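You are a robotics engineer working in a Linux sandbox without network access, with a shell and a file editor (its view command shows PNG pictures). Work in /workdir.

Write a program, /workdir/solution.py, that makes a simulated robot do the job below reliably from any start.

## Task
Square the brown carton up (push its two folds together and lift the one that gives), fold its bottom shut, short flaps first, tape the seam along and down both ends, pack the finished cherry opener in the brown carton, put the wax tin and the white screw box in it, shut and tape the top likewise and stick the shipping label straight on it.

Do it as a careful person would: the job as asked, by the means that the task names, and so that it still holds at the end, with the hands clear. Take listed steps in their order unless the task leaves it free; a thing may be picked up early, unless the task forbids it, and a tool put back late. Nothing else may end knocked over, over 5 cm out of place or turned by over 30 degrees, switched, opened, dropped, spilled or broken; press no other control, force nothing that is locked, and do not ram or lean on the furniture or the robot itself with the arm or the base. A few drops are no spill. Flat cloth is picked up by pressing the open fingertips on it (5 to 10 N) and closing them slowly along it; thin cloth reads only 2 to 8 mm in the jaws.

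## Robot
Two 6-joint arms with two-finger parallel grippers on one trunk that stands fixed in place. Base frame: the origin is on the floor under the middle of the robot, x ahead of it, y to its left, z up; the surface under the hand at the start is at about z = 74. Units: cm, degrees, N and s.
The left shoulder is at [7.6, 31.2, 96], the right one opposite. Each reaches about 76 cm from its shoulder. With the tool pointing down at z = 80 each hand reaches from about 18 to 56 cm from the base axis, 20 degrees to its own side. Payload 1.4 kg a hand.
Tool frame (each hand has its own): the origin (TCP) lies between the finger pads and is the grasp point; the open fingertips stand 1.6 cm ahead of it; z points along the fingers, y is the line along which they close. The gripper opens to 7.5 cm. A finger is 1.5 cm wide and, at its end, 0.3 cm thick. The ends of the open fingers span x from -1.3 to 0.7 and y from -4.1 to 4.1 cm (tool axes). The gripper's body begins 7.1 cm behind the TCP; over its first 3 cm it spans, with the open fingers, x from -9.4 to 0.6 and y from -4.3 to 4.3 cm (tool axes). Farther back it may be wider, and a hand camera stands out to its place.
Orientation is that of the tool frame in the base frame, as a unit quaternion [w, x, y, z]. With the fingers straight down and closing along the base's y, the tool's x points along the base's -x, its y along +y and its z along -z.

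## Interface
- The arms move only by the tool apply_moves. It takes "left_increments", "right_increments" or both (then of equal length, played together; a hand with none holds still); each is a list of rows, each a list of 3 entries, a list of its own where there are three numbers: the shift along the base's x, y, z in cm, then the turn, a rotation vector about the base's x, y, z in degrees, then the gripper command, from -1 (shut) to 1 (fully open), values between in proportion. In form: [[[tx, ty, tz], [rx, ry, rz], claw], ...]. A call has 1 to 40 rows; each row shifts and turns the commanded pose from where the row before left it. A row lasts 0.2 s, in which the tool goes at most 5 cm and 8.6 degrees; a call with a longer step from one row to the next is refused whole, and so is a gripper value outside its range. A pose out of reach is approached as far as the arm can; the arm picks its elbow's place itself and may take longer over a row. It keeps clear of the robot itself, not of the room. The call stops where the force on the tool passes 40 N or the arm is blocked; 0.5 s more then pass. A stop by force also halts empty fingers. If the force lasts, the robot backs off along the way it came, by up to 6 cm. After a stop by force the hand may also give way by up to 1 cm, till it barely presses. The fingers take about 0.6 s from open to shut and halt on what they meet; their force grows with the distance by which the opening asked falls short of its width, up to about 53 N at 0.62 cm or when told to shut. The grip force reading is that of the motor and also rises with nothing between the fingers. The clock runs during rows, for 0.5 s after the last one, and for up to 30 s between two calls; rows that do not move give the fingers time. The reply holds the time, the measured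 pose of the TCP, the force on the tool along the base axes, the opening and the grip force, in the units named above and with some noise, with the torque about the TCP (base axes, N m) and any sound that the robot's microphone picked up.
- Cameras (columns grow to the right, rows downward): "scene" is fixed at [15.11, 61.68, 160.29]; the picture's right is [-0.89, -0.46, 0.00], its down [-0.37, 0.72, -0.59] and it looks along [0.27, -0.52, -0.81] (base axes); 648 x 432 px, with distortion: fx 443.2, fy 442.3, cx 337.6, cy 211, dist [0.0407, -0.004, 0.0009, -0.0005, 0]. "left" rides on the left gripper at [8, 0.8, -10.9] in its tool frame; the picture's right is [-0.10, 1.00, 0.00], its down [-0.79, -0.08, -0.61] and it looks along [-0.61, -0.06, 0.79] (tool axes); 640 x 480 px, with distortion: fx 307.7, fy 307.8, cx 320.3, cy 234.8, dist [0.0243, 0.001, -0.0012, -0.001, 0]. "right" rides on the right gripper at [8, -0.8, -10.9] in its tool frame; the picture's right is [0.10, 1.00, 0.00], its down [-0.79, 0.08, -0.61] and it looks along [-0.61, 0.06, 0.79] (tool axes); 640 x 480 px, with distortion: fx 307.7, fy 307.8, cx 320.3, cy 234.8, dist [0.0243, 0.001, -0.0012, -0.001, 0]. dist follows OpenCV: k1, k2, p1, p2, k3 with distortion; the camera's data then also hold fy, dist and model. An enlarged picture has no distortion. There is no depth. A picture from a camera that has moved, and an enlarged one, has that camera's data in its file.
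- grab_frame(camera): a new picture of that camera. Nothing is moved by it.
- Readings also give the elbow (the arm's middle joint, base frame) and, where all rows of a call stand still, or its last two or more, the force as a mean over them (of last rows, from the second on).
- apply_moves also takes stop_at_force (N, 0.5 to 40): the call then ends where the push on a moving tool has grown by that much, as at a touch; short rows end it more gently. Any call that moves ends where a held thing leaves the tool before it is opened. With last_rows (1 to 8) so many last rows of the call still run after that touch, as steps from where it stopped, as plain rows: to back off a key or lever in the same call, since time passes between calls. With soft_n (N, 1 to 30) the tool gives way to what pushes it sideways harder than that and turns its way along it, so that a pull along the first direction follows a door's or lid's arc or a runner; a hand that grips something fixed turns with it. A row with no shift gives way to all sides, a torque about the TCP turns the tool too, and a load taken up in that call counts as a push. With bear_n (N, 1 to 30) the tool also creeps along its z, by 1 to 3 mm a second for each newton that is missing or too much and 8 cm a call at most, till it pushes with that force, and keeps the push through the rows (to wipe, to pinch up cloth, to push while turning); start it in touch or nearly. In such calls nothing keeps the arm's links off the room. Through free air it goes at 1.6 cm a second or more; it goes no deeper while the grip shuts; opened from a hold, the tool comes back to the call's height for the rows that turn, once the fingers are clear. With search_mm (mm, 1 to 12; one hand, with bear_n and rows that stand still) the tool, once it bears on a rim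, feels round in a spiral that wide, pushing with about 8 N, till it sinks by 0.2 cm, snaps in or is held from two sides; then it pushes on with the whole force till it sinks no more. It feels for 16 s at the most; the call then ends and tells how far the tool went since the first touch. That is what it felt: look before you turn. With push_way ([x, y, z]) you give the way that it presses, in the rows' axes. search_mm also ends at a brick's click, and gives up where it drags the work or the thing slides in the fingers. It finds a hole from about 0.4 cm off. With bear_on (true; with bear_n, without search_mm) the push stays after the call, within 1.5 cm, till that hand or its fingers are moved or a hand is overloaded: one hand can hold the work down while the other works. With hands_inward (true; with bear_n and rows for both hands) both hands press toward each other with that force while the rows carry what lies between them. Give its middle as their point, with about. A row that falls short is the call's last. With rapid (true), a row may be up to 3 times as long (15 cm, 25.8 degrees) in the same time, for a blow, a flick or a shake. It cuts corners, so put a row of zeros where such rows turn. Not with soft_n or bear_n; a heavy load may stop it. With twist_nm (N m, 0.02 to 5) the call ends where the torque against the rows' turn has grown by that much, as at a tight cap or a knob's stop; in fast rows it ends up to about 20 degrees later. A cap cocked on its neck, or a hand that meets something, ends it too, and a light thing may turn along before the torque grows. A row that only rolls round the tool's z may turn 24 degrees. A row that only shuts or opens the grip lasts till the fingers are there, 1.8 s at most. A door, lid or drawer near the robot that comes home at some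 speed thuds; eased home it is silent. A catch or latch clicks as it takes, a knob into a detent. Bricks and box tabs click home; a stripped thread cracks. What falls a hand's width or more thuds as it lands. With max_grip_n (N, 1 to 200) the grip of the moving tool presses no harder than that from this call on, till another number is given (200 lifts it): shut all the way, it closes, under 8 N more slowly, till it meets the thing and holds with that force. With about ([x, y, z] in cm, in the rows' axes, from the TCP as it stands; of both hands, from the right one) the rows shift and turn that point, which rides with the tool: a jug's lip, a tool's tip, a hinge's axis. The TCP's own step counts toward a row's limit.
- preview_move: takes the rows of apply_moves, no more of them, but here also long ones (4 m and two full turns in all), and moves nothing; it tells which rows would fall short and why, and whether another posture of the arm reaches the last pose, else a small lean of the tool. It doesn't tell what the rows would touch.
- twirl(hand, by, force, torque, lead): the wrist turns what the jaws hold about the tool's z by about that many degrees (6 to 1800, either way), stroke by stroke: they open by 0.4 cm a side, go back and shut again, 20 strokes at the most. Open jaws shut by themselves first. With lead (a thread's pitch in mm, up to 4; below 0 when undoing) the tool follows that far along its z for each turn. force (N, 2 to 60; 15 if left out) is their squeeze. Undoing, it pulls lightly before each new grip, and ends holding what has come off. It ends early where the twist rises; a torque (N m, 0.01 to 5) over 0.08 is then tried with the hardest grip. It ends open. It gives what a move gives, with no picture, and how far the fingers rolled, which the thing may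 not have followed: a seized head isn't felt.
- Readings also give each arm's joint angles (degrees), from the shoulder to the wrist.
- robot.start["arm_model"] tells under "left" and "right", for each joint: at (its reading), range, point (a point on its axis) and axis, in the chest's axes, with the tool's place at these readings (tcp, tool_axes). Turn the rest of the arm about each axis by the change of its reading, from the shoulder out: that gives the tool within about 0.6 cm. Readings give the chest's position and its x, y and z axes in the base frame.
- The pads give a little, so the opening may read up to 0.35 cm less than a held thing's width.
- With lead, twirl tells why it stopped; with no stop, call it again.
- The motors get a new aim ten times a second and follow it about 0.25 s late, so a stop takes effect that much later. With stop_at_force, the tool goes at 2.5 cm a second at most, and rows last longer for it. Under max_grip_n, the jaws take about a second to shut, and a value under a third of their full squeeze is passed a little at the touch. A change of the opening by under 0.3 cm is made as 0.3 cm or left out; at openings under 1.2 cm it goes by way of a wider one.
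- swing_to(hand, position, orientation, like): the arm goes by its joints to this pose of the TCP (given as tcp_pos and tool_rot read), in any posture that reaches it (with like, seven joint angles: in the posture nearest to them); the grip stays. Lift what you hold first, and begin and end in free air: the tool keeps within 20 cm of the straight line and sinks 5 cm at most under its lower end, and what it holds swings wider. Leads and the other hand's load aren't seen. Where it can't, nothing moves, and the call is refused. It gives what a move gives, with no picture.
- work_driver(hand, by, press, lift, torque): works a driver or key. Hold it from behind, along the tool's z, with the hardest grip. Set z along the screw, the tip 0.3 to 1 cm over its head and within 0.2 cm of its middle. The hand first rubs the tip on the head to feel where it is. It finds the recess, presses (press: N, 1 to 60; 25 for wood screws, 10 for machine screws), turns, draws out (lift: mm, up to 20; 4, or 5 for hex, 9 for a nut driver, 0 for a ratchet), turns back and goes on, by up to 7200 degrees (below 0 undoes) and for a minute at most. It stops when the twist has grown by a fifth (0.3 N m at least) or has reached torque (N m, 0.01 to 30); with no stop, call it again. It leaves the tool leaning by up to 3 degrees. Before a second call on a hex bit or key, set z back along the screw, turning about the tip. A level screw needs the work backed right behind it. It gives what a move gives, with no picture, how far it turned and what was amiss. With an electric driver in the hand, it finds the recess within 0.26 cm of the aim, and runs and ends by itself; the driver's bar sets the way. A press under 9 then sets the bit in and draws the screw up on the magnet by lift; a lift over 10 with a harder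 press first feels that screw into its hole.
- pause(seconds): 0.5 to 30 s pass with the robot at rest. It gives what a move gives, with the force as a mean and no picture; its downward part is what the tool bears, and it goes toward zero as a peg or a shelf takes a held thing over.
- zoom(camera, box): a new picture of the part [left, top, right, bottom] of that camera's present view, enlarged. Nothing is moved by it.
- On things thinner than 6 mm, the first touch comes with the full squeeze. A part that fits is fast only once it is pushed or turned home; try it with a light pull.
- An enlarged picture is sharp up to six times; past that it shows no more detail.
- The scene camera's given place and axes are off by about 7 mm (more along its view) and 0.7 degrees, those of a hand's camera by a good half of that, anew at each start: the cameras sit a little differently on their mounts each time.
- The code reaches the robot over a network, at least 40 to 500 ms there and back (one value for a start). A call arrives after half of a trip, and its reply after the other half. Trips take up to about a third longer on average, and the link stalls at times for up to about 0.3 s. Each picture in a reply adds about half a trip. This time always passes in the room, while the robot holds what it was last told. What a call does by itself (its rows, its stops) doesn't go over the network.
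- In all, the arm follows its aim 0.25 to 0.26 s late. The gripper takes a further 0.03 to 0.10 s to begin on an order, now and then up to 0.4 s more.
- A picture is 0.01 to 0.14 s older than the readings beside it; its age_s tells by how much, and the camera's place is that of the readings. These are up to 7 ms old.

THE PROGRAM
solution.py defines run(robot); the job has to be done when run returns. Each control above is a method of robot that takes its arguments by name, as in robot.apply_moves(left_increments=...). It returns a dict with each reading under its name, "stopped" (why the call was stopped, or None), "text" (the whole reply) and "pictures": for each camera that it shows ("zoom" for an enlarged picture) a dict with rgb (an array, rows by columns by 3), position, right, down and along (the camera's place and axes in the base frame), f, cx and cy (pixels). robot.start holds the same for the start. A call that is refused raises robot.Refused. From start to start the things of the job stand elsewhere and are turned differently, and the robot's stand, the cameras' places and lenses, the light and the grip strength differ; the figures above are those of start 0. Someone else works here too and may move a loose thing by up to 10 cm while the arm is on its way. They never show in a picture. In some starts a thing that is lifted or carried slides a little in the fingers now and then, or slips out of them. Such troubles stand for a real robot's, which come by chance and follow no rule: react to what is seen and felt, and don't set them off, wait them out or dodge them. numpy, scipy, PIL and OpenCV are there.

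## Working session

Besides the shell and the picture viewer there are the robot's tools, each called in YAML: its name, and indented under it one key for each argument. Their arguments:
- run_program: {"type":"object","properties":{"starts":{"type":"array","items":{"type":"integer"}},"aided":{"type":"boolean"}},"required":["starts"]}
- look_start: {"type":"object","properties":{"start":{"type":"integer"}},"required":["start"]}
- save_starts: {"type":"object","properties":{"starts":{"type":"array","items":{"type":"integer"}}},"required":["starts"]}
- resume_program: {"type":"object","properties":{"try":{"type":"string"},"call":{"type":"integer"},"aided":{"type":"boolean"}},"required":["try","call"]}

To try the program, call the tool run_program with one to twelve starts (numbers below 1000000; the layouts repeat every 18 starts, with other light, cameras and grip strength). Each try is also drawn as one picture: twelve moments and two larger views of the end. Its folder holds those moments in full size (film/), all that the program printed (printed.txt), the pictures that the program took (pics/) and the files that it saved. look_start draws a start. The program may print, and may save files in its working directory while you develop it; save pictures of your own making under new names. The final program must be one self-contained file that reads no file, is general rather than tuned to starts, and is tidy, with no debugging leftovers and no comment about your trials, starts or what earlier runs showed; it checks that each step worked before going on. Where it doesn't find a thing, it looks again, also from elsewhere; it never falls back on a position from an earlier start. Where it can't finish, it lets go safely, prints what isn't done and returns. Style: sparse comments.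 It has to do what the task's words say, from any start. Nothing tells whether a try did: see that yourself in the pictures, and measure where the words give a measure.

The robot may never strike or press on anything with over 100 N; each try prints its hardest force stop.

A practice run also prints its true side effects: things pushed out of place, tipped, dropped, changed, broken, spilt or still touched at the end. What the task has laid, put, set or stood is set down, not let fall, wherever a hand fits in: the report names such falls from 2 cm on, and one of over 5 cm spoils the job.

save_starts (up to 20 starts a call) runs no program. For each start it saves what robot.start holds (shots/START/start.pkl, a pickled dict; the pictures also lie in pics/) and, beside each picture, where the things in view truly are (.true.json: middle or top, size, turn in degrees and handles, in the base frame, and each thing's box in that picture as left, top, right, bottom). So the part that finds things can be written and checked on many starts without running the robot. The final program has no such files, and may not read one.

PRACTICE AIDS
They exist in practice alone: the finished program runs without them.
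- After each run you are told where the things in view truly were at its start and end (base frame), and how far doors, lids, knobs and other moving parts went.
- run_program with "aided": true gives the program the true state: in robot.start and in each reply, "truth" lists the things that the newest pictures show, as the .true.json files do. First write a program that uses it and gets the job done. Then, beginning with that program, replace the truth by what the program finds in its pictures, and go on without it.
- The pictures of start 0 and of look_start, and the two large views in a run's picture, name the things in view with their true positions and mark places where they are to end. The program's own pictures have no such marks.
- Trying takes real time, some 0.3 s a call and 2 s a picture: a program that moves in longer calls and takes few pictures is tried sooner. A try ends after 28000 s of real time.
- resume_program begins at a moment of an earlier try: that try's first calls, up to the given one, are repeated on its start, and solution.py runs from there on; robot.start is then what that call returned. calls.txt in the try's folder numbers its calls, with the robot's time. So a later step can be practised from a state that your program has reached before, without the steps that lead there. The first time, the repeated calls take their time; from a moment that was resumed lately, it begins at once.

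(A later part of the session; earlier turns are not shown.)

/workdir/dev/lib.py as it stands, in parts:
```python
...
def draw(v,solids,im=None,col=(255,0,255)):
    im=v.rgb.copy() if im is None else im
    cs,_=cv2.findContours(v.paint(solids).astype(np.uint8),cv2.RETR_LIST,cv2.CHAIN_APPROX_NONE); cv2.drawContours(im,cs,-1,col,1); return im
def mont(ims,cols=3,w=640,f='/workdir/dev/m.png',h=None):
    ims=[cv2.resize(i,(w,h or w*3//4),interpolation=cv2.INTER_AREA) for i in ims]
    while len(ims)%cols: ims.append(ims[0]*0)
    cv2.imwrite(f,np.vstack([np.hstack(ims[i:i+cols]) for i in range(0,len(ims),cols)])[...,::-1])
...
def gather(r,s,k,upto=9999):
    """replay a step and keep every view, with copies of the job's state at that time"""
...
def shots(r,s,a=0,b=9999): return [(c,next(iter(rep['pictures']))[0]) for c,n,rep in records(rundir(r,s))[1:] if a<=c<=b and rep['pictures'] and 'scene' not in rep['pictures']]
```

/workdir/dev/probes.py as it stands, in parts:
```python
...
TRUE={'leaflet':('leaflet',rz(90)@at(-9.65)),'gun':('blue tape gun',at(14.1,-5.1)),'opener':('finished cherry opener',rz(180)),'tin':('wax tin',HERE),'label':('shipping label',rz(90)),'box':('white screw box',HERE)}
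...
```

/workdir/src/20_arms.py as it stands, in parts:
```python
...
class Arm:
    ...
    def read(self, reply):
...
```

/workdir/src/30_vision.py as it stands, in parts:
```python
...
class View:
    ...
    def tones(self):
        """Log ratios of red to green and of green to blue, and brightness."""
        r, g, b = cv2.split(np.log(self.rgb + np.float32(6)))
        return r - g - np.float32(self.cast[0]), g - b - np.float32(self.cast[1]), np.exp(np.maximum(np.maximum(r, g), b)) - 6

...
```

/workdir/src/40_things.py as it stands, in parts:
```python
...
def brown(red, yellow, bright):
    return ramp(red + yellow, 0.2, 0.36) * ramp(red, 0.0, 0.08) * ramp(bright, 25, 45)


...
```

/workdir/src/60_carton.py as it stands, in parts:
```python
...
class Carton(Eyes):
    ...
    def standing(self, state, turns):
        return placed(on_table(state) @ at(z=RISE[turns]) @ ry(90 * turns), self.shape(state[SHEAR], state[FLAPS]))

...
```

run_program:
  starts: [0,1,5,7]
  aided: true

```text
start 0: the program ran to its end; ended at 240 s after 126 calls; force stops 0; side effects: none; picture: runs/082_start0/film.png
truly, at the start (base frame, cm): brown carton middle [45.0, -1.6, 74.2], turned -88.0 degrees; finished cherry opener middle [47.4, 23.9, 76.0], turned 175.0 degrees; brown carton inside top [39.5, -1.8, 82.6], turned -88.0 degrees; wax tin middle [67.5, 18.0, 75.1], turned 78.0 degrees; white screw box middle [69.8, 29.1, 75.0], turned -77.0 degrees; shipping label middle [68.4, -42.1, 81.5], turned -106.0 degrees; brown carton back bottom flap middle [35.4, -18.5, 75.1], turned to 0.0 degrees (shut 90.0, open 0.0); brown carton front bottom flap middle [34.7, -2.0, 74.2], turned to 0.0 degrees (shut 90.0, open 0.0); brown carton back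 wall middle [45.6, -18.1, 75.1], turned to 178.0 degrees (shut 90.0, open 0.0); brown carton left bottom flap middle [34.8, 4.7, 74.9], turned to 0.0 degrees (shut 90.0, open 0.0); brown carton left wall middle [44.7, 5.1, 74.9], turned to 2.0 degrees (shut 90.0, open 0.0); brown carton back top flap middle [55.9, -17.7, 75.1], turned to 0.0 degrees (shut 90.0, open 0.0); wax rag middle [58.5, 54.3, 90.1], its own corners [[47.7, 64.8, 90.1], [47.8, 44.1, 90.1], [68.7, 44.1, 90.1], [68.6, 64.9, 90.1]], 100% lying open; brown carton front top flap middle [55.2, -1.2, 74.2], turned to 0.0 degrees (shut 90.0, open 0.0); brown carton left top flap middle [54.6, 5.5, 74.9], turned to 0.0 degrees (shut 90.0, open 0.0); blue tape gun middle [45.4, -47.6, 76.9], turned 10.0 degrees
truly, at the end (base frame, cm): brown carton middle [32.4, -1.2, 88.4], turned -49.0 degrees; finished cherry opener middle [47.4, 23.9, 76.0], turned 175.0 degrees; brown carton inside top [38.7, 4.3, 93.9], turned -49.0 degrees; wax tin middle [67.5, 18.0, 75.1], turned 78.0 degrees; white screw box middle [69.8, 29.1, 75.0], turned -77.0 degrees; shipping label middle [68.4, -42.1, 81.5], turned -106.0 degrees; brown carton left bottom flap middle [30.5, 12.8, 98.3], turned to 0.0 degrees (shut 90.0, open 0.0); brown carton right bottom flap middle [50.4, -10.0, 98.3], turned to 1.3 degrees (shut 90.0, open 0.0); brown carton front bottom flap middle [32.4, -1.2, 98.7], turned to 0.3 degrees (shut 90.0, open 0.0); brown carton left wall middle [30.5, 12.8, 88.4], turned to 66.0 degrees (shut 90.0, open 0.0); brown carton right wall middle [50.4, -10.1, 88.4], turned to 66.0 degrees (shut 90.0, open 0.0); brown carton back bottom flap middle [48.4, 4.0, 98.7], turned to 0.0 degrees (shut 90.0,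 open 0.0); wax rag middle [58.5, 54.3, 90.1], its own corners [[47.7, 64.8, 90.1], [47.8, 44.1, 90.1], [68.7, 44.1, 90.1], [68.6, 64.9, 90.1]], 100% lying open; brown carton right top flap middle [50.4, -10.1, 78.5], turned to -0.0 degrees (shut 90.0, open 0.0); brown carton left top flap middle [30.5, 12.8, 78.5], turned to -0.0 degrees (shut 90.0, open 0.0); brown carton back wall middle [48.4, 4.0, 88.4], turned to 114.0 degrees (shut 90.0, open 0.0)
truly, parts that move: brown carton back bottom flap turns from 90 (shut) to 0 (open) degrees: 0 at the start, 0 to 0 on the way, 0 at the end; brown carton front bottom flap turns from 90 (shut) to 0 (open) degrees: 0 at the start, 0 to 0.3 on the way, 0.3 at the end; brown carton back wall turns from 90 (shut) to 0 (open) degrees: 178 at the start, 45.4 to 178 on the way, 114 at the end; brown carton left bottom flap turns from 90 (shut) to 0 (open) degrees: 0 at the start, 0 to 0 on the way, 0 at the end; brown carton left wall turns from 90 (shut) to 0 (open) degrees: 2 at the start, 2 to 134.6 on the way, 66 at the end; brown carton back top flap turns from 90 (shut) to 0 (open) degrees: 0 at the start, 0 to 0.2 on the way, 0.2 at the end; brown carton front top flap turns from 90 (shut) to 0 (open) degrees: 0 at the start, 0 to 1.3 on the way, 1.3 at the end; brown carton left top flap turns from 90 (shut) to 0 (open) degrees: 0 at the start, 0 to 0 on the way, -0 at the end

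start 1: the program ran to its end; ended at 586 s after 258 calls; force stops 0; side effects: none; picture: runs/082_start1/film.png
truly, at the start (base frame, cm): brown carton middle [29.4, 4.8, 74.2], turned -83.0 degrees; finished cherry opener middle [27.2, 32.7, 76.0], turned -180.0 degrees; brown carton inside top [24.0, 4.1, 82.6], turned -83.0 degrees; wax tin middle [47.8, 42.0, 75.1], turned -175.0 degrees; white screw box middle [49.1, 34.0, 75.0], turned 23.0 degrees; shipping label middle [54.3, -34.8, 81.5], turned -85.0 degrees; brown carton back wall middle [31.4, -11.6, 75.1], turned to 178.0 degrees (shut 90.0, open 0.0); brown carton back bottom flap middle [21.2, -12.8, 75.1], turned to 0.0 degrees (shut 90.0, open 0.0); brown carton front bottom flap middle [19.2, 3.6, 74.2], turned to 0.0 degrees (shut 90.0, open 0.0); brown carton back top flap middle [41.5, -10.4, 75.1], turned to 0.0 degrees (shut 90.0, open 0.0); brown carton left wall middle [28.6, 11.5, 74.9], turned to 2.0 degrees (shut 90.0, open 0.0); brown carton front top flap middle [39.6, 6.0, 74.2], turned to 0.0 degrees (shut 90.0, open 0.0); brown carton left bottom flap middle [18.8, 10.3, 74.9], turned to 0.0 degrees (shut 90.0, open 0.0); brown carton left top flap middle [38.4, 12.7, 74.9], turned to 0.0 degrees (shut 90.0, open 0.0); leaflet middle [56.4, 8.3, 87.3], turned -89.0 degrees; blue tape gun middle [30.4, -37.6, 76.9], turned 10.0 degrees
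truly, at the end (base frame, cm): brown carton middle [27.9, 2.0, 88.4], turned -89.0 degrees; finished cherry opener middle [27.1, 32.9, 76.0], turned 179.0 degrees; brown carton inside top [36.4, 2.2, 93.9], turned -89.0 degrees; white screw box middle [49.1, 34.0, 75.0], turned 23.0 degrees; shipping label middle [54.3, -34.8, 81.5], turned -85.0 degrees; brown carton right bottom flap middle [36.6, -9.0, 93.7], turned to 95.5 degrees (shut 90.0, open 0.0); brown carton left bottom flap middle [36.2, 13.0, 93.6], turned to 96.6 degrees (shut 90.0, open 0.0); brown carton right wall middle [36.6, -13.2, 88.4], turned to 88.9 degrees (shut 90.0, open 0.0); brown carton front bottom flap middle [31.3, 2.1, 97.0], turned to 53.2 degrees (shut 90.0, open 0.0); brown carton left wall middle [36.2, 17.2, 88.4], turned to 88.9 degrees (shut 90.0, open 0.0); brown carton back bottom flap middle [41.5, 1.9, 97.0], turned to 53.1 degrees (shut 90.0, open 0.0); brown carton right top flap middle [36.6, -13.2, 78.5], turned to -0.0 degrees (shut 90.0, open 0.0); brown carton back wall middle [44.8, 2.0, 88.4], turned to 91.1 degrees (shut 90.0, open 0.0); brown carton front top flap middle [27.9, 2.0, 78.1], turned to -0.3 degrees (shut 90.0, open 0.0); brown carton left top flap middle [36.2, 17.1, 78.5], turned to 1.3 degrees (shut 90.0, open 0.0); blue tape gun middle [30.4, -37.6, 76.9], turned 10.0 degrees
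truly, parts that move: brown carton back wall turns from 90 (shut) to 0 (open) degrees: 178 at the start, 46.1 to 178 on the way, 91.1 at the end; brown carton back bottom flap turns from 90 (shut) to 0 (open) degrees: 0 at the start, 0 to 90.4 on the way, 53.1 at the end; brown carton front bottom flap turns from 90 (shut) to 0 (open) degrees: 0 at the start, 0 to 90.5 on the way, 53.2 at the end; brown carton back top flap turns from 90 (shut) to 0 (open) degrees: 0 at the start, -0.7 to 5.1 on the way, 1.1 at the end; brown carton left wall turns from 90 (shut) to 0 (open) degrees: 2 at the start, 2 to 133.9 on the way, 88.9 at the end; brown carton front top flap turns from 90 (shut) to 0 (open) degrees: 0 at the start, -1.2 to 0.3 on the way, -0.3 at the end; brown carton left bottom flap turns from 90 (shut) to 0 (open) degrees: 0 at the start, 0 to 160.7 on the way, 96.6 at the end; brown carton left top flap turns from 90 (shut) to 0 (open) degrees: 0 at the start, 0 to 3.2 on the way, 1.3 at the end

start 5: the program ran to its end; ended at 240 s after 116 calls; force stops 0; side effects: none; picture: runs/082_start5/film.png
truly, at the start (base frame, cm): brown carton middle [47.1, 11.8, 74.2], turned -93.0 degrees; finished cherry opener middle [43.7, 41.6, 76.0], turned -179.0 degrees; brown carton inside top [41.6, 12.0, 82.6], turned -93.0 degrees; wax tin middle [68.8, 29.9, 75.1], turned 39.0 degrees; white screw box middle [76.6, 39.2, 75.0], turned -104.0 degrees; shipping label middle [76.1, -29.7, 81.5], turned -125.0 degrees; brown carton back bottom flap middle [36.0, -4.2, 75.1], turned to 0.0 degrees (shut 90.0, open 0.0); brown carton back wall middle [46.3, -4.7, 75.1], turned to 178.0 degrees (shut 90.0, open 0.0); brown carton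 front bottom flap middle [36.8, 12.3, 74.2], turned to 0.0 degrees (shut 90.0, open 0.0); brown carton left bottom flap middle [37.5, 19.0, 74.9], turned to 0.0 degrees (shut 90.0, open 0.0); brown carton left wall middle [47.4, 18.5, 74.9], turned to 2.0 degrees (shut 90.0, open 0.0); brown carton back top flap middle [56.5, -5.2, 75.1], turned to 0.0 degrees (shut 90.0, open 0.0); brown carton left top flap middle [57.3, 18.0, 74.9], turned to 0.0 degrees (shut 90.0, open 0.0); blue tape gun middle [45.4, -32.6, 76.9], turned 10.0 degrees; brown carton front top flap middle [57.3, 11.3, 74.2], turned to 0.0 degrees (shut 90.0, open 0.0)
truly, at the end (base frame, cm): brown carton middle [38.5, -0.6, 74.2], turned -92.0 degrees; finished cherry opener middle [43.7, 41.6, 76.0], turned -179.0 degrees; wax tin middle [68.8, 29.9, 75.1], turned 39.0 degrees; white screw box middle [76.6, 39.2, 75.0], turned -104.0 degrees; shipping label middle [76.1, -29.7, 81.5], turned -125.0 degrees; brown carton back wall middle [38.6, 0.0, 91.0], turned to 87.9 degrees (shut 90.0, open 0.0); brown carton left bottom flap middle [29.3, 15.2, 82.6], turned to 0.0 degrees (shut 90.0, open 0.0); brown carton left wall middle [39.2, 14.8, 82.6], turned to 92.1 degrees (shut 90.0, open 0.0); brown carton back bottom flap middle [28.3, 0.4, 91.0], turned to 0.0 degrees (shut 90.0, open 0.0); brown carton back top flap middle [48.8, -0.5, 91.0], turned to 0.0 degrees (shut 90.0, open 0.0); blue tape gun middle [45.4, -32.6, 76.9], turned 10.0 degrees; brown carton left top flap middle [49.0, 14.4, 82.6], turned to 0.0 degrees (shut 90.0, open 0.0)
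truly, parts that move: brown carton back bottom flap turns from 90 (shut) to 0 (open) degrees: 0 at the start, 0 to 0 on the way, 0 at the end; brown carton back wall turns from 90 (shut) to 0 (open) degrees: 178 at the start, 45 to 178 on the way, 87.9 at the end; brown carton front bottom flap turns from 90 (shut) to 0 (open) degrees: 0 at the start, 0 to 0.4 on the way, 0.4 at the end; brown carton left bottom flap turns from 90 (shut) to 0 (open) degrees: 0 at the start, 0 to 0 on the way, 0 at the end; brown carton left wall turns from 90 (shut) to 0 (open) degrees: 2 at the start, 2 to 135 on the way, 92.1 at the end; brown carton back top flap turns from 90 (shut) to 0 (open) degrees: 0 at the start, 0 to 0 on the way, 0 at the end; brown carton left top flap turns from 90 (shut) to 0 (open) degrees: 0 at the start, 0 to 0 on the way, 0 at the end; brown carton front top flap turns from 90 (shut) to 0 (open) degrees: 0 at the start, 0 to 0.1 on the way, 0 at the end

start 7: the program ran to its end; ended at 392 s after 181 calls; force stops 0; side effects: none; picture: runs/082_start7/film.png
truly, at the start (base frame, cm): brown carton middle [34.5, 2.2, 74.2], turned -90.0 degrees; finished cherry opener middle [41.8, 31.8, 76.0], turned -2.0 degrees; brown carton inside top [29.0, 2.2, 82.6], turned -90.0 degrees; wax tin middle [61.6, 25.1, 75.1], turned -37.0 degrees; white screw box middle [54.1, -5.9, 75.0], turned 114.0 degrees; shipping label middle [59.5, -39.0, 81.5], turned -90.0 degrees; brown carton back wall middle [34.5, -14.2, 75.1], turned to 178.0 degrees (shut 90.0, open 0.0); brown carton back bottom flap middle [24.2, -14.2, 75.1], turned to 0.0 degrees (shut 90.0, open 0.0); brown carton left wall middle [34.5, 9.0, 74.9], turned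 to 2.0 degrees (shut 90.0, open 0.0); brown carton back top flap middle [44.8, -14.2, 75.1], turned to 0.0 degrees (shut 90.0, open 0.0); brown carton left bottom flap middle [24.6, 9.0, 74.9], turned to 0.0 degrees (shut 90.0, open 0.0); brown carton front bottom flap middle [24.2, 2.2, 74.2], turned to 0.0 degrees (shut 90.0, open 0.0); brown carton left top flap middle [44.4, 9.0, 74.9], turned to 0.0 degrees (shut 90.0, open 0.0); brown carton front top flap middle [44.8, 2.2, 74.2], turned to 0.0 degrees (shut 90.0, open 0.0); blue tape gun middle [35.4, -42.6, 76.9], turned 10.0 degrees; leaflet middle [67.9, -7.0, 87.3], turned -90.0 degrees
truly, at the end (base frame, cm): brown carton middle [29.9, 0.1, 88.4], turned -90.0 degrees; finished cherry opener middle [41.8, 31.8, 76.0], turned -2.0 degrees; brown carton inside top [38.4, 0.1, 93.9], turned -90.0 degrees; wax tin middle [61.6, 25.1, 75.1], turned -37.0 degrees; shipping label middle [59.5, -39.0, 81.5], turned -90.0 degrees; brown carton right bottom flap middle [38.4, -10.9, 93.2], turned to 102.5 degrees (shut 90.0, open 0.0); brown carton right wall middle [38.4, -15.0, 88.4], turned to 90.0 degrees (shut 90.0, open 0.0); brown carton left bottom flap middle [38.4, 11.2, 93.3], turned to 100.5 degrees (shut 90.0, open 0.0); brown carton left wall middle [38.4, 15.3, 88.4], turned to 90.0 degrees (shut 90.0, open 0.0); brown carton front bottom flap middle [29.9, 0.1, 98.7], turned to 0.0 degrees (shut 90.0, open 0.0); brown carton back bottom flap middle [46.8, 0.2, 98.7], turned to 0.0 degrees (shut 90.0, open 0.0); wax rag middle [48.5, 59.3, 90.1], its own corners [[37.7, 69.8, 90.1], [37.8, 49.1, 90.1], [58.7, 49.1, 90.1], [58.6, 69.9, 90.1]], 100% lying open; brown carton right top flap middle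 [38.4, -15.0, 78.5], turned to -0.0 degrees (shut 90.0, open 0.0); blue tape gun middle [35.4, -42.6, 76.9], turned 10.0 degrees; brown carton back wall middle [46.8, 0.2, 88.4], turned to 90.0 degrees (shut 90.0, open 0.0); brown carton left top flap middle [38.4, 15.2, 78.5], turned to 1.3 degrees (shut 90.0, open 0.0)
truly, parts that move: brown carton back wall turns from 90 (shut) to 0 (open) degrees: 178 at the start, 46.3 to 178 on the way, 90 at the end; brown carton back bottom flap turns from 90 (shut) to 0 (open) degrees: 0 at the start, 0 to 0 on the way, 0 at the end; brown carton left wall turns from 90 (shut) to 0 (open) degrees: 2 at the start, 2 to 133.7 on the way, 90 at the end; brown carton back top flap turns from 90 (shut) to 0 (open) degrees: 0 at the start, -0.1 to 1.5 on the way, 1.3 at the end; brown carton left bottom flap turns from 90 (shut) to 0 (open) degrees: 0 at the start, 0 to 164.2 on the way, 100.5 at the end; brown carton front bottom flap turns from 90 (shut) to 0 (open) degrees: 0 at the start, 0 to 0 on the way, 0 at the end; brown carton left top flap turns from 90 (shut) to 0 (open) degrees: 0 at the start, 0 to 2.4 on the way, 1.3 at the end; brown carton front top flap turns from 90 (shut) to 0 (open) degrees: 0 at the start, -0.3 to 0.2 on the way, -0.1 at the end
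```

```bash
cd /workdir; dev/pr - '^==|!!|Stopped|Error|Trace|strip|packed|label |thud|crack' | cut -c1-150 | awk '/^==/{printf "%s%s ", $2, $(NF-2); next} {print}'
```

```text
--- 082_start0
0#0 1#36 2#67 #86 !! the carton was not found see_carton<carry<turn_carton
#97 !! the carton was not found see_carton<turn_carton
#108 !! the carton was not found see_carton<turn_carton
#119 !! the carton was not found see_carton<turn_carton
Stopped: the carton was not found. Not done: turn its bottom up; fold the bottom's short flaps; fold the bottom's long flaps; tape the bottom; turn th
--- 082_start1
0#0 1#36 #67 !! the carton is not square square_up
#101 !! the carton is not square square_up
2#135 3#159 4#175 5#205 #222 !! the right hand has no room to work choose<pick<bring_gun<tape_seam
#233 !! the right hand has no room to work choose<pick<bring_gun<tape_seam
#244 !! the right hand has no room to work choose<pick<bring_gun<tape_seam
#255 !! the right hand has no room to work choose<pick<bring_gun<tape_seam
--- 082_start5
0#0 1#36 2#68 #76 !! the carton is not where it was confirm_carton<carry<turn_carton
#87 !! the carton is not where it was confirm_carton<carry<turn_carton
#98 !! the carton is not where it was confirm_carton<carry<turn_carton
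#109 !! the carton is not where it was confirm_carton<carry<turn_carton
Stopped: the carton is not where it was. Not done: turn its bottom up; fold the bottom's short flaps; fold the bottom's long flaps; tape the bottom; t
--- 082_start7
0#0 1#36 2#67 3#91 #117 !! a short flap stands up fold_short_flaps
#136 !! a short flap stands up fold_short_flaps
#155 !! a short flap stands up fold_short_flaps
#174 !! a short flap stands up fold_short_flaps
Stopped: a short flap stands up. Not done: fold the bottom's short flaps; fold the bottom's long flaps; tape the bottom; turn the carton upright; pack
```

```bash
cd /workdir && nproc; for s in 0 5; do grep -v '^\s*$' runs/082_start$s/printed.txt | head -14 | cut -c1-170; echo; done;  grep -v '^\s*$' runs/082_start1/printed.txt | cut -c1-170 | head -32; grep -v '^\s*$' runs/082_start7/printed.txt | cut -c1-170 | head -17
```

```text
2
== 0 look round #0 t0 cpu0
found [45.4 -11.3 0.2] lea 0.5,-0.1,-1 gun -0.1,0.3,0 ope 0.4,0.4,-1 tin 0.1,-0.0,0 lab -0.0,-0.4,-1 box 0.1,0.4,-50
== 1 square the carton up #36 t62 cpu5
#40 see k0 [45.1 -11.3 0.1] 2 1 0 1 0 d [-0.3 0. -0. ] m1.00/5 | e [-0.3 0. -0.3] 2 0 0 0 ? tilt 0
#44 confirm [0.8 -0.2 0. -0.9] 0.89
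#52 see k0 [35. -13. -0.3] 3 3 0 -1 0 d [0. 0.3 -0.3] m0.94/2 | e [-0.3 0.2 -0.2] 2 0 0 0 ? tilt 0
#67 see k0 [35.4 -14. -2.1] 90 0 -2 -2 0 d [0.3 -0.8 -1.8] m0.89/5 | e [-0.1 0.2 -0.3] 90 0 0 0 0 tilt 0
== 2 turn its bottom up #67 t137 cpu9
#71 see k0 [35.5 -14.1 -2.4] 90 -1 -2 -1 -1 d [0.1 -0.1 -0.3] m0.92/1 | e [-0. 0.1 -0.5] 90 0 0 0 0 tilt 0
#76 confirm [0.9 -0.5 0.7 -2.7] 0.79
#86 see k1 [27.5 -1. 0. ] 90 -1 -2 -1 -1 d [0. 0. 0.] m0.39/54 | e [-13.9 -1.4 -39.5] 66 0 0 0 1 tilt 90
#86 !! the carton was not found see_carton<carry<turn_carton
#97 see k1 [27.5 -1. 0. ] 90 -1 -2 -1 -1 d [0. 0. 0.] m0.41/54 | e [-13.9 -1.4 -39.5] 66 0 0 0 1 tilt 90
#97 !! the carton was not found see_carton<turn_carton

== 0 look round #0 t0 cpu0
found [45.6 3.3 -3. ] lea 0.3,-0.2,-0 gun 0.1,0.1,0 ope 0.2,0.3,-1 tin -0.2,0.1,0 lab 0.2,0.1,-1 box 0.2,-0.5,-15
== 1 square the carton up #36 t64 cpu5
#40 see k0 [45.6 3.4 -3. ] 2 1 0 -2 -1 d [-0.1 0. 0. ] m0.98/5 | e [-0.1 0. -0.1] 2 0 0 0 0 tilt 0
#52 see k0 [37.3 3.3 -0.7] 2 2 -2 -2 0 d [0.3 -0. -0.7] m1.00/2 | e [-0.3 0. -0.2] 2 0 0 0 0 tilt 0
#68 see k0 [37.3 -0.7 -2.9] 91 3 -2 -4 -1 d [-0.1 -0.8 -2.1] m0.82/5 | e [-0.2 -0.1 -0.6] 92 0 0 0 0 tilt 0
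== 2 turn its bottom up #68 t141 cpu9
#72 see k0 [37.5 -0.7 -3.1] 91 3 -2 -5 -1 d [0.2 -0. -0.2] m0.78/1 | e [0. -0.1 -0.8] 92 0 0 0 0 tilt 0
#76 confirm [1.8 -0.4 0.6 -2.1] 0.7
#76 !! the carton is not where it was confirm_carton<carry<turn_carton
#83 see k0 [37.4 -0.7 -3.2] 92 4 -1 -6 -1 d [-0.1 -0. -0.1] m0.79/1 | e [-0.1 -0.1 -0.9] 92 0 0 0 0 tilt 0
#87 confirm [1.7 -0.4 0.5 -3.1] 0.71
#87 !! the carton is not where it was confirm_carton<carry<turn_carton
#94 see k0 [37.4 -0.6 -2.4] 92 4 -1 -5 0 d [-0. 0.1 0.8] m0.83/1 | e [-0.1 0. -0.1] 92 0 0 0 0 tilt 0

== 0 look round #0 t0 cpu0
found [29.5 -3.6 6.5] lea 0.2,0.1,1 gun 0.7,0.4,1 ope -0.3,0.3,0 tin 0.1,-0.2,0 lab 0.1,0.2,0 box -0.0,0.5,0
== 1 square the carton up #36 t70 cpu5
#40 see k0 [29.4 -3.4 6.6] 2 0 0 0 0 d [-0. 0.2 0.2] m1.01/5 | e [0. 0.2 0.3] 2 0 0 0 ? tilt 0
#52 see k0 [30.4 0.6 0.8] 2 0 0 -2 0 d [-0.6 -0. 0.8] m1.06/2 | e [-0.3 0.1 0.2] 2 0 0 0 0 tilt 0
#56 confirm [0.7 0.1 0. -1.3] 1.02
#67 see k0 [30.6 2.6 2.2] 3 0 0 -2 0 d [0.3 3.2 1.4] m1.03/5 | e [0.1 0.1 0.4] 2 0 0 0 ? tilt 0
#67 !! the carton is not square square_up
#74 see k0 [30.4 2.6 2. ] 2 0 0 -2 0 d [-0.2 -0. -0.2] m0.99/5 | e [-0.1 0.1 0.2] 2 0 0 0 ? tilt 0
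#86 see k0 [30.8 0.7 0.5] 2 0 1 -1 0 d [-0.2 0.1 0.5] m1.42/2 | e [-0.1 0.1 0.4] 2 0 0 0 ? tilt 0
#101 see k0 [30.6 2.5 1.2] 3 1 1 -2 0 d [-0.1 3. 0.7] m1.01/5 | e [-0. 0. 0.6] 2 0 0 0 ? tilt 0
#101 !! the carton is not square square_up
#108 see k0 [30.6 2.6 0.8] 2 0 2 -2 1 d [-0. 0.1 -0.4] m0.99/5 | e [-0.1 0.1 0.2] 2 0 0 0 0 tilt 0
#120 see k0 [30.8 0.7 0.6] 1 1 1 -2 1 d [-0.2 0.1 0.6] m1.02/2 | e [-0.3 0.1 0. ] 2 0 0 0 ? tilt 0
#135 see k0 [30.3 -3.6 0.1] 89 1 0 -2 1 d [-0.4 -3.1 -0.5] m0.83/5 | e [0.2 0.1 0. ] 89 1 0 0 0 tilt 0
== 2 turn its bottom up #135 t309 cpu17
#139 see k0 [30.3 -3.8 0.5] 90 1 -1 -2 1 d [0. -0.2 0.5] m0.88/1 | e [0.2 -0.1 0.5] 89 1 0 0 0 tilt 0
#148 see k0 [30.9 -1.3 0.5] 87 1 0 -2 2 d [-0.1 -0.3 0.5] m0.96/1 | e [0.1 -0.1 0.4] 88 1 0 0 0 tilt 0
#159 see k1 [33.9 -0. 0.1] 89 3 -2 -3 2 d [-0.1 -0. 0.1] m0.89/1 | e [0.2 0.1 0. ] 88 1 0 0 0 tilt 90
== 3 fold the bottom's short flaps #159 t379 cpu22
#163 see k1 [33.9 0.1 0.7] 89 11 0 -1 1 d [-0. 0.1 0.6] m0.94/3 | e [0.2 0.2 0.7] 88 1 0 0 0 tilt 90
#175 see k1 [34.2 0. 0.7] 89 2 92 -1 92 d [0.4 -0. -0. ] m0.88/4 | e [0.6 0.2 0.6] 88 1 97 0 96 tilt 90
== 4 fold the bottom's long flaps #175 t414 cpu23
#179 see k1 [34.2 0. 0.9] 89 2 92 -1 92 d [0. -0. 0.2] m0.86/5 | e [0.6 0.2 0.9] 88 1 97 0 96 tilt 90
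#192 see k1 [34.6 -0. -0.6] 87 1 92 53 93 d [0.4 -0.1 -1.5] m0.77/3 | e [0.2 0.5 0.5] 88 1 97 53 96 tilt 90
#205 see k1 [34.1 0.2 -4.5] 88 56 92 51 93 d [-0.5 0.2 -3.9] m0.73/3 | e [0.2 0.4 0.6] 88 53 97 53 96 tilt 90
== 5 tape the bottom #205 t491 cpu26
#213 see k1 [34. -0. -4.7] 89 54 92 52 93 d [-0.1 -0.2 -0.2] m0.83/3 | e [0.1 0.2 0.4] 88 53 97 53 96 tilt 90
#213 tape _________ _________
#222 see k1 [35.5 2. 0.5] 90 55 92 71 93 d [0.5 0. 0.5] m0.92/1 | e [0.2 0.4 0.5] 89 53 97 53 96 tilt 90
#222 !! the right hand has no room to work choose<pick<bring_gun<tape_seam
#233 see k1 [35.7 1.9 1. ] 89 54 92 52 93 d [0.1 -0.1 0.6] m0.91/3 | e [0.3 0.3 1. ] 89 53 97 53 96 tilt 90
== 0 look round #0 t0 cpu0
found [33.1 -6. -0.5] lea 0.2,0.0,-0 gun 0.4,0.3,1 ope -0.1,-0.2,0 tin -0.1,0.1,0 lab -1.9,-1.8,-90 box 0.2,-0.0,3
== 1 square the carton up #36 t67 cpu5
#40 see k0 [33.2 -6.1 -0.2] 2 0 -1 1 0 d [0.1 -0. 0.3] m1.00/5 | e [0.1 -0. 0.3] 2 0 0 0 ? tilt 0
#52 see k0 [32.9 -3. -0.4] 1 -1 -1 -1 -1 d [-0.1 0.1 -0.4] m1.00/2 | e [-0.2 0. 0.1] 2 0 0 0 0 tilt 0
#67 see k0 [33. -7.9 -1.4] 89 -1 -1 -3 -1 d [0.1 -2.7 -1. ] m0.89/5 | e [0.1 0. 0.3] 89 0 0 0 0 tilt 0
== 2 turn its bottom up #67 t143 cpu9
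#71 see k0 [33. -7.8 -1.6] 88 -1 -1 -3 0 d [-0. 0.1 -0.2] m0.90/1 | e [0.1 0.1 0.1] 89 0 0 0 0 tilt 0
#81 see k0 [33.3 -2.4 -1.1] 89 1 0 -4 1 d [0.3 -0.4 -1.1] m0.84/1 | e [-0. -0.4 -0. ] 89 0 0 0 0 tilt 0
#91 see k1 [33.6 -0.2 -1.3] 91 4 -2 -3 -2 d [-0.4 -0.2 -1.3] m0.89/1 | e [0.1 -0.2 -0.2] 91 0 0 0 0 tilt 90
== 3 fold the bottom's short flaps #91 t206 cpu13
#95 see k1 [33.7 -0. -0.7] 89 4 -1 -2 -4 d [0.1 0.1 0.6] m0.86/3 | e [0.3 -0. 0.3] 91 0 0 0 0 tilt 90
#105 see k1 [37.1 0.1 -0.5] 90 2 -5 -1 -2 d [0.1 0.1 -0.5] m0.85/1 | e [0.1 0. -0. ] 90 0 0 0 0 tilt 90
#117 see k1 [37.5 -0.1 -1. ] 92 2 57 -1 92 d [0.4 -0.1 -0.5] m0.76/4 | e [0.5 -0.1 -0.5] 90 0 97 0 96 tilt 90
#117 !! a short flap stands up fold_short_flaps
#124 see k1 [37.5 -0. -0.4] 93 2 96 0 92 d [0. 0.1 0.5] m0.74/21 | e [0.5 -0. 0. ] 90 0 97 0 96 tilt 90
#136 see k1 [37.4 -0.1 -0.1] 92 1 56 -2 92 d [-0.2 -0.1 0.4] m0.74/4 | e [0.5 -0.1 0.4] 90 0 100 0 100 tilt 90
```

```bash
cd /workdir && cat > dev/ov.py <<'E'
"""ov.py run start step calls... : views with the TRUE-ish (job state) carton overlay and brown score"""
exec(open('/workdir/dev/lib.py').read())
def ov(r,s,k,calls,score=True):
    j,V=gather(r,s,k,max(calls)); ims=[]
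    for c in calls:
        v=V[c]; im=draw(v,j.standing(v.state,v.turns)); ims.append(im)
        if score: ims.append(np.dstack([(255*brown(*v.tones())).astype(np.uint8)]*2+[v.hidden.astype(np.uint8)*160]))
    return ims
if len(sys.argv)>4: mont(ov(*map(int,sys.argv[1:4]),[int(a) for a in sys.argv[4:]]),4,320)
E
cat > dev/t2.py <<'E'
exec(open('/workdir/dev/ov.py').read())
print(shots(82,5,68,76),shots(82,7,110,117),shots(82,0,70,86))
mont(ov(82,5,2,[75,76,70,72],0)+ov(82,7,3,[115,117],0),3,420)
E
dev/py dev/t2.py; ls runs/082_start0/film
```

```text
[(68, 'r'), (70, 'l'), (72, 'r'), (75, 'l'), (76, 'r')] [(115, 'l'), (117, 'r')] [(71, 'r'), (75, 'l'), (76, 'r'), (80, 'l'), (82, 'r'), (84, 'l'), (86, 'r')]
00_0s.png
01_21s.png
02_32s.png
03_51s.png
04_77s.png
05_89s.png
06_112s.png
07_126s.png
08_156s.png
09_185s.png
10_211s.png
11_240s.png
```

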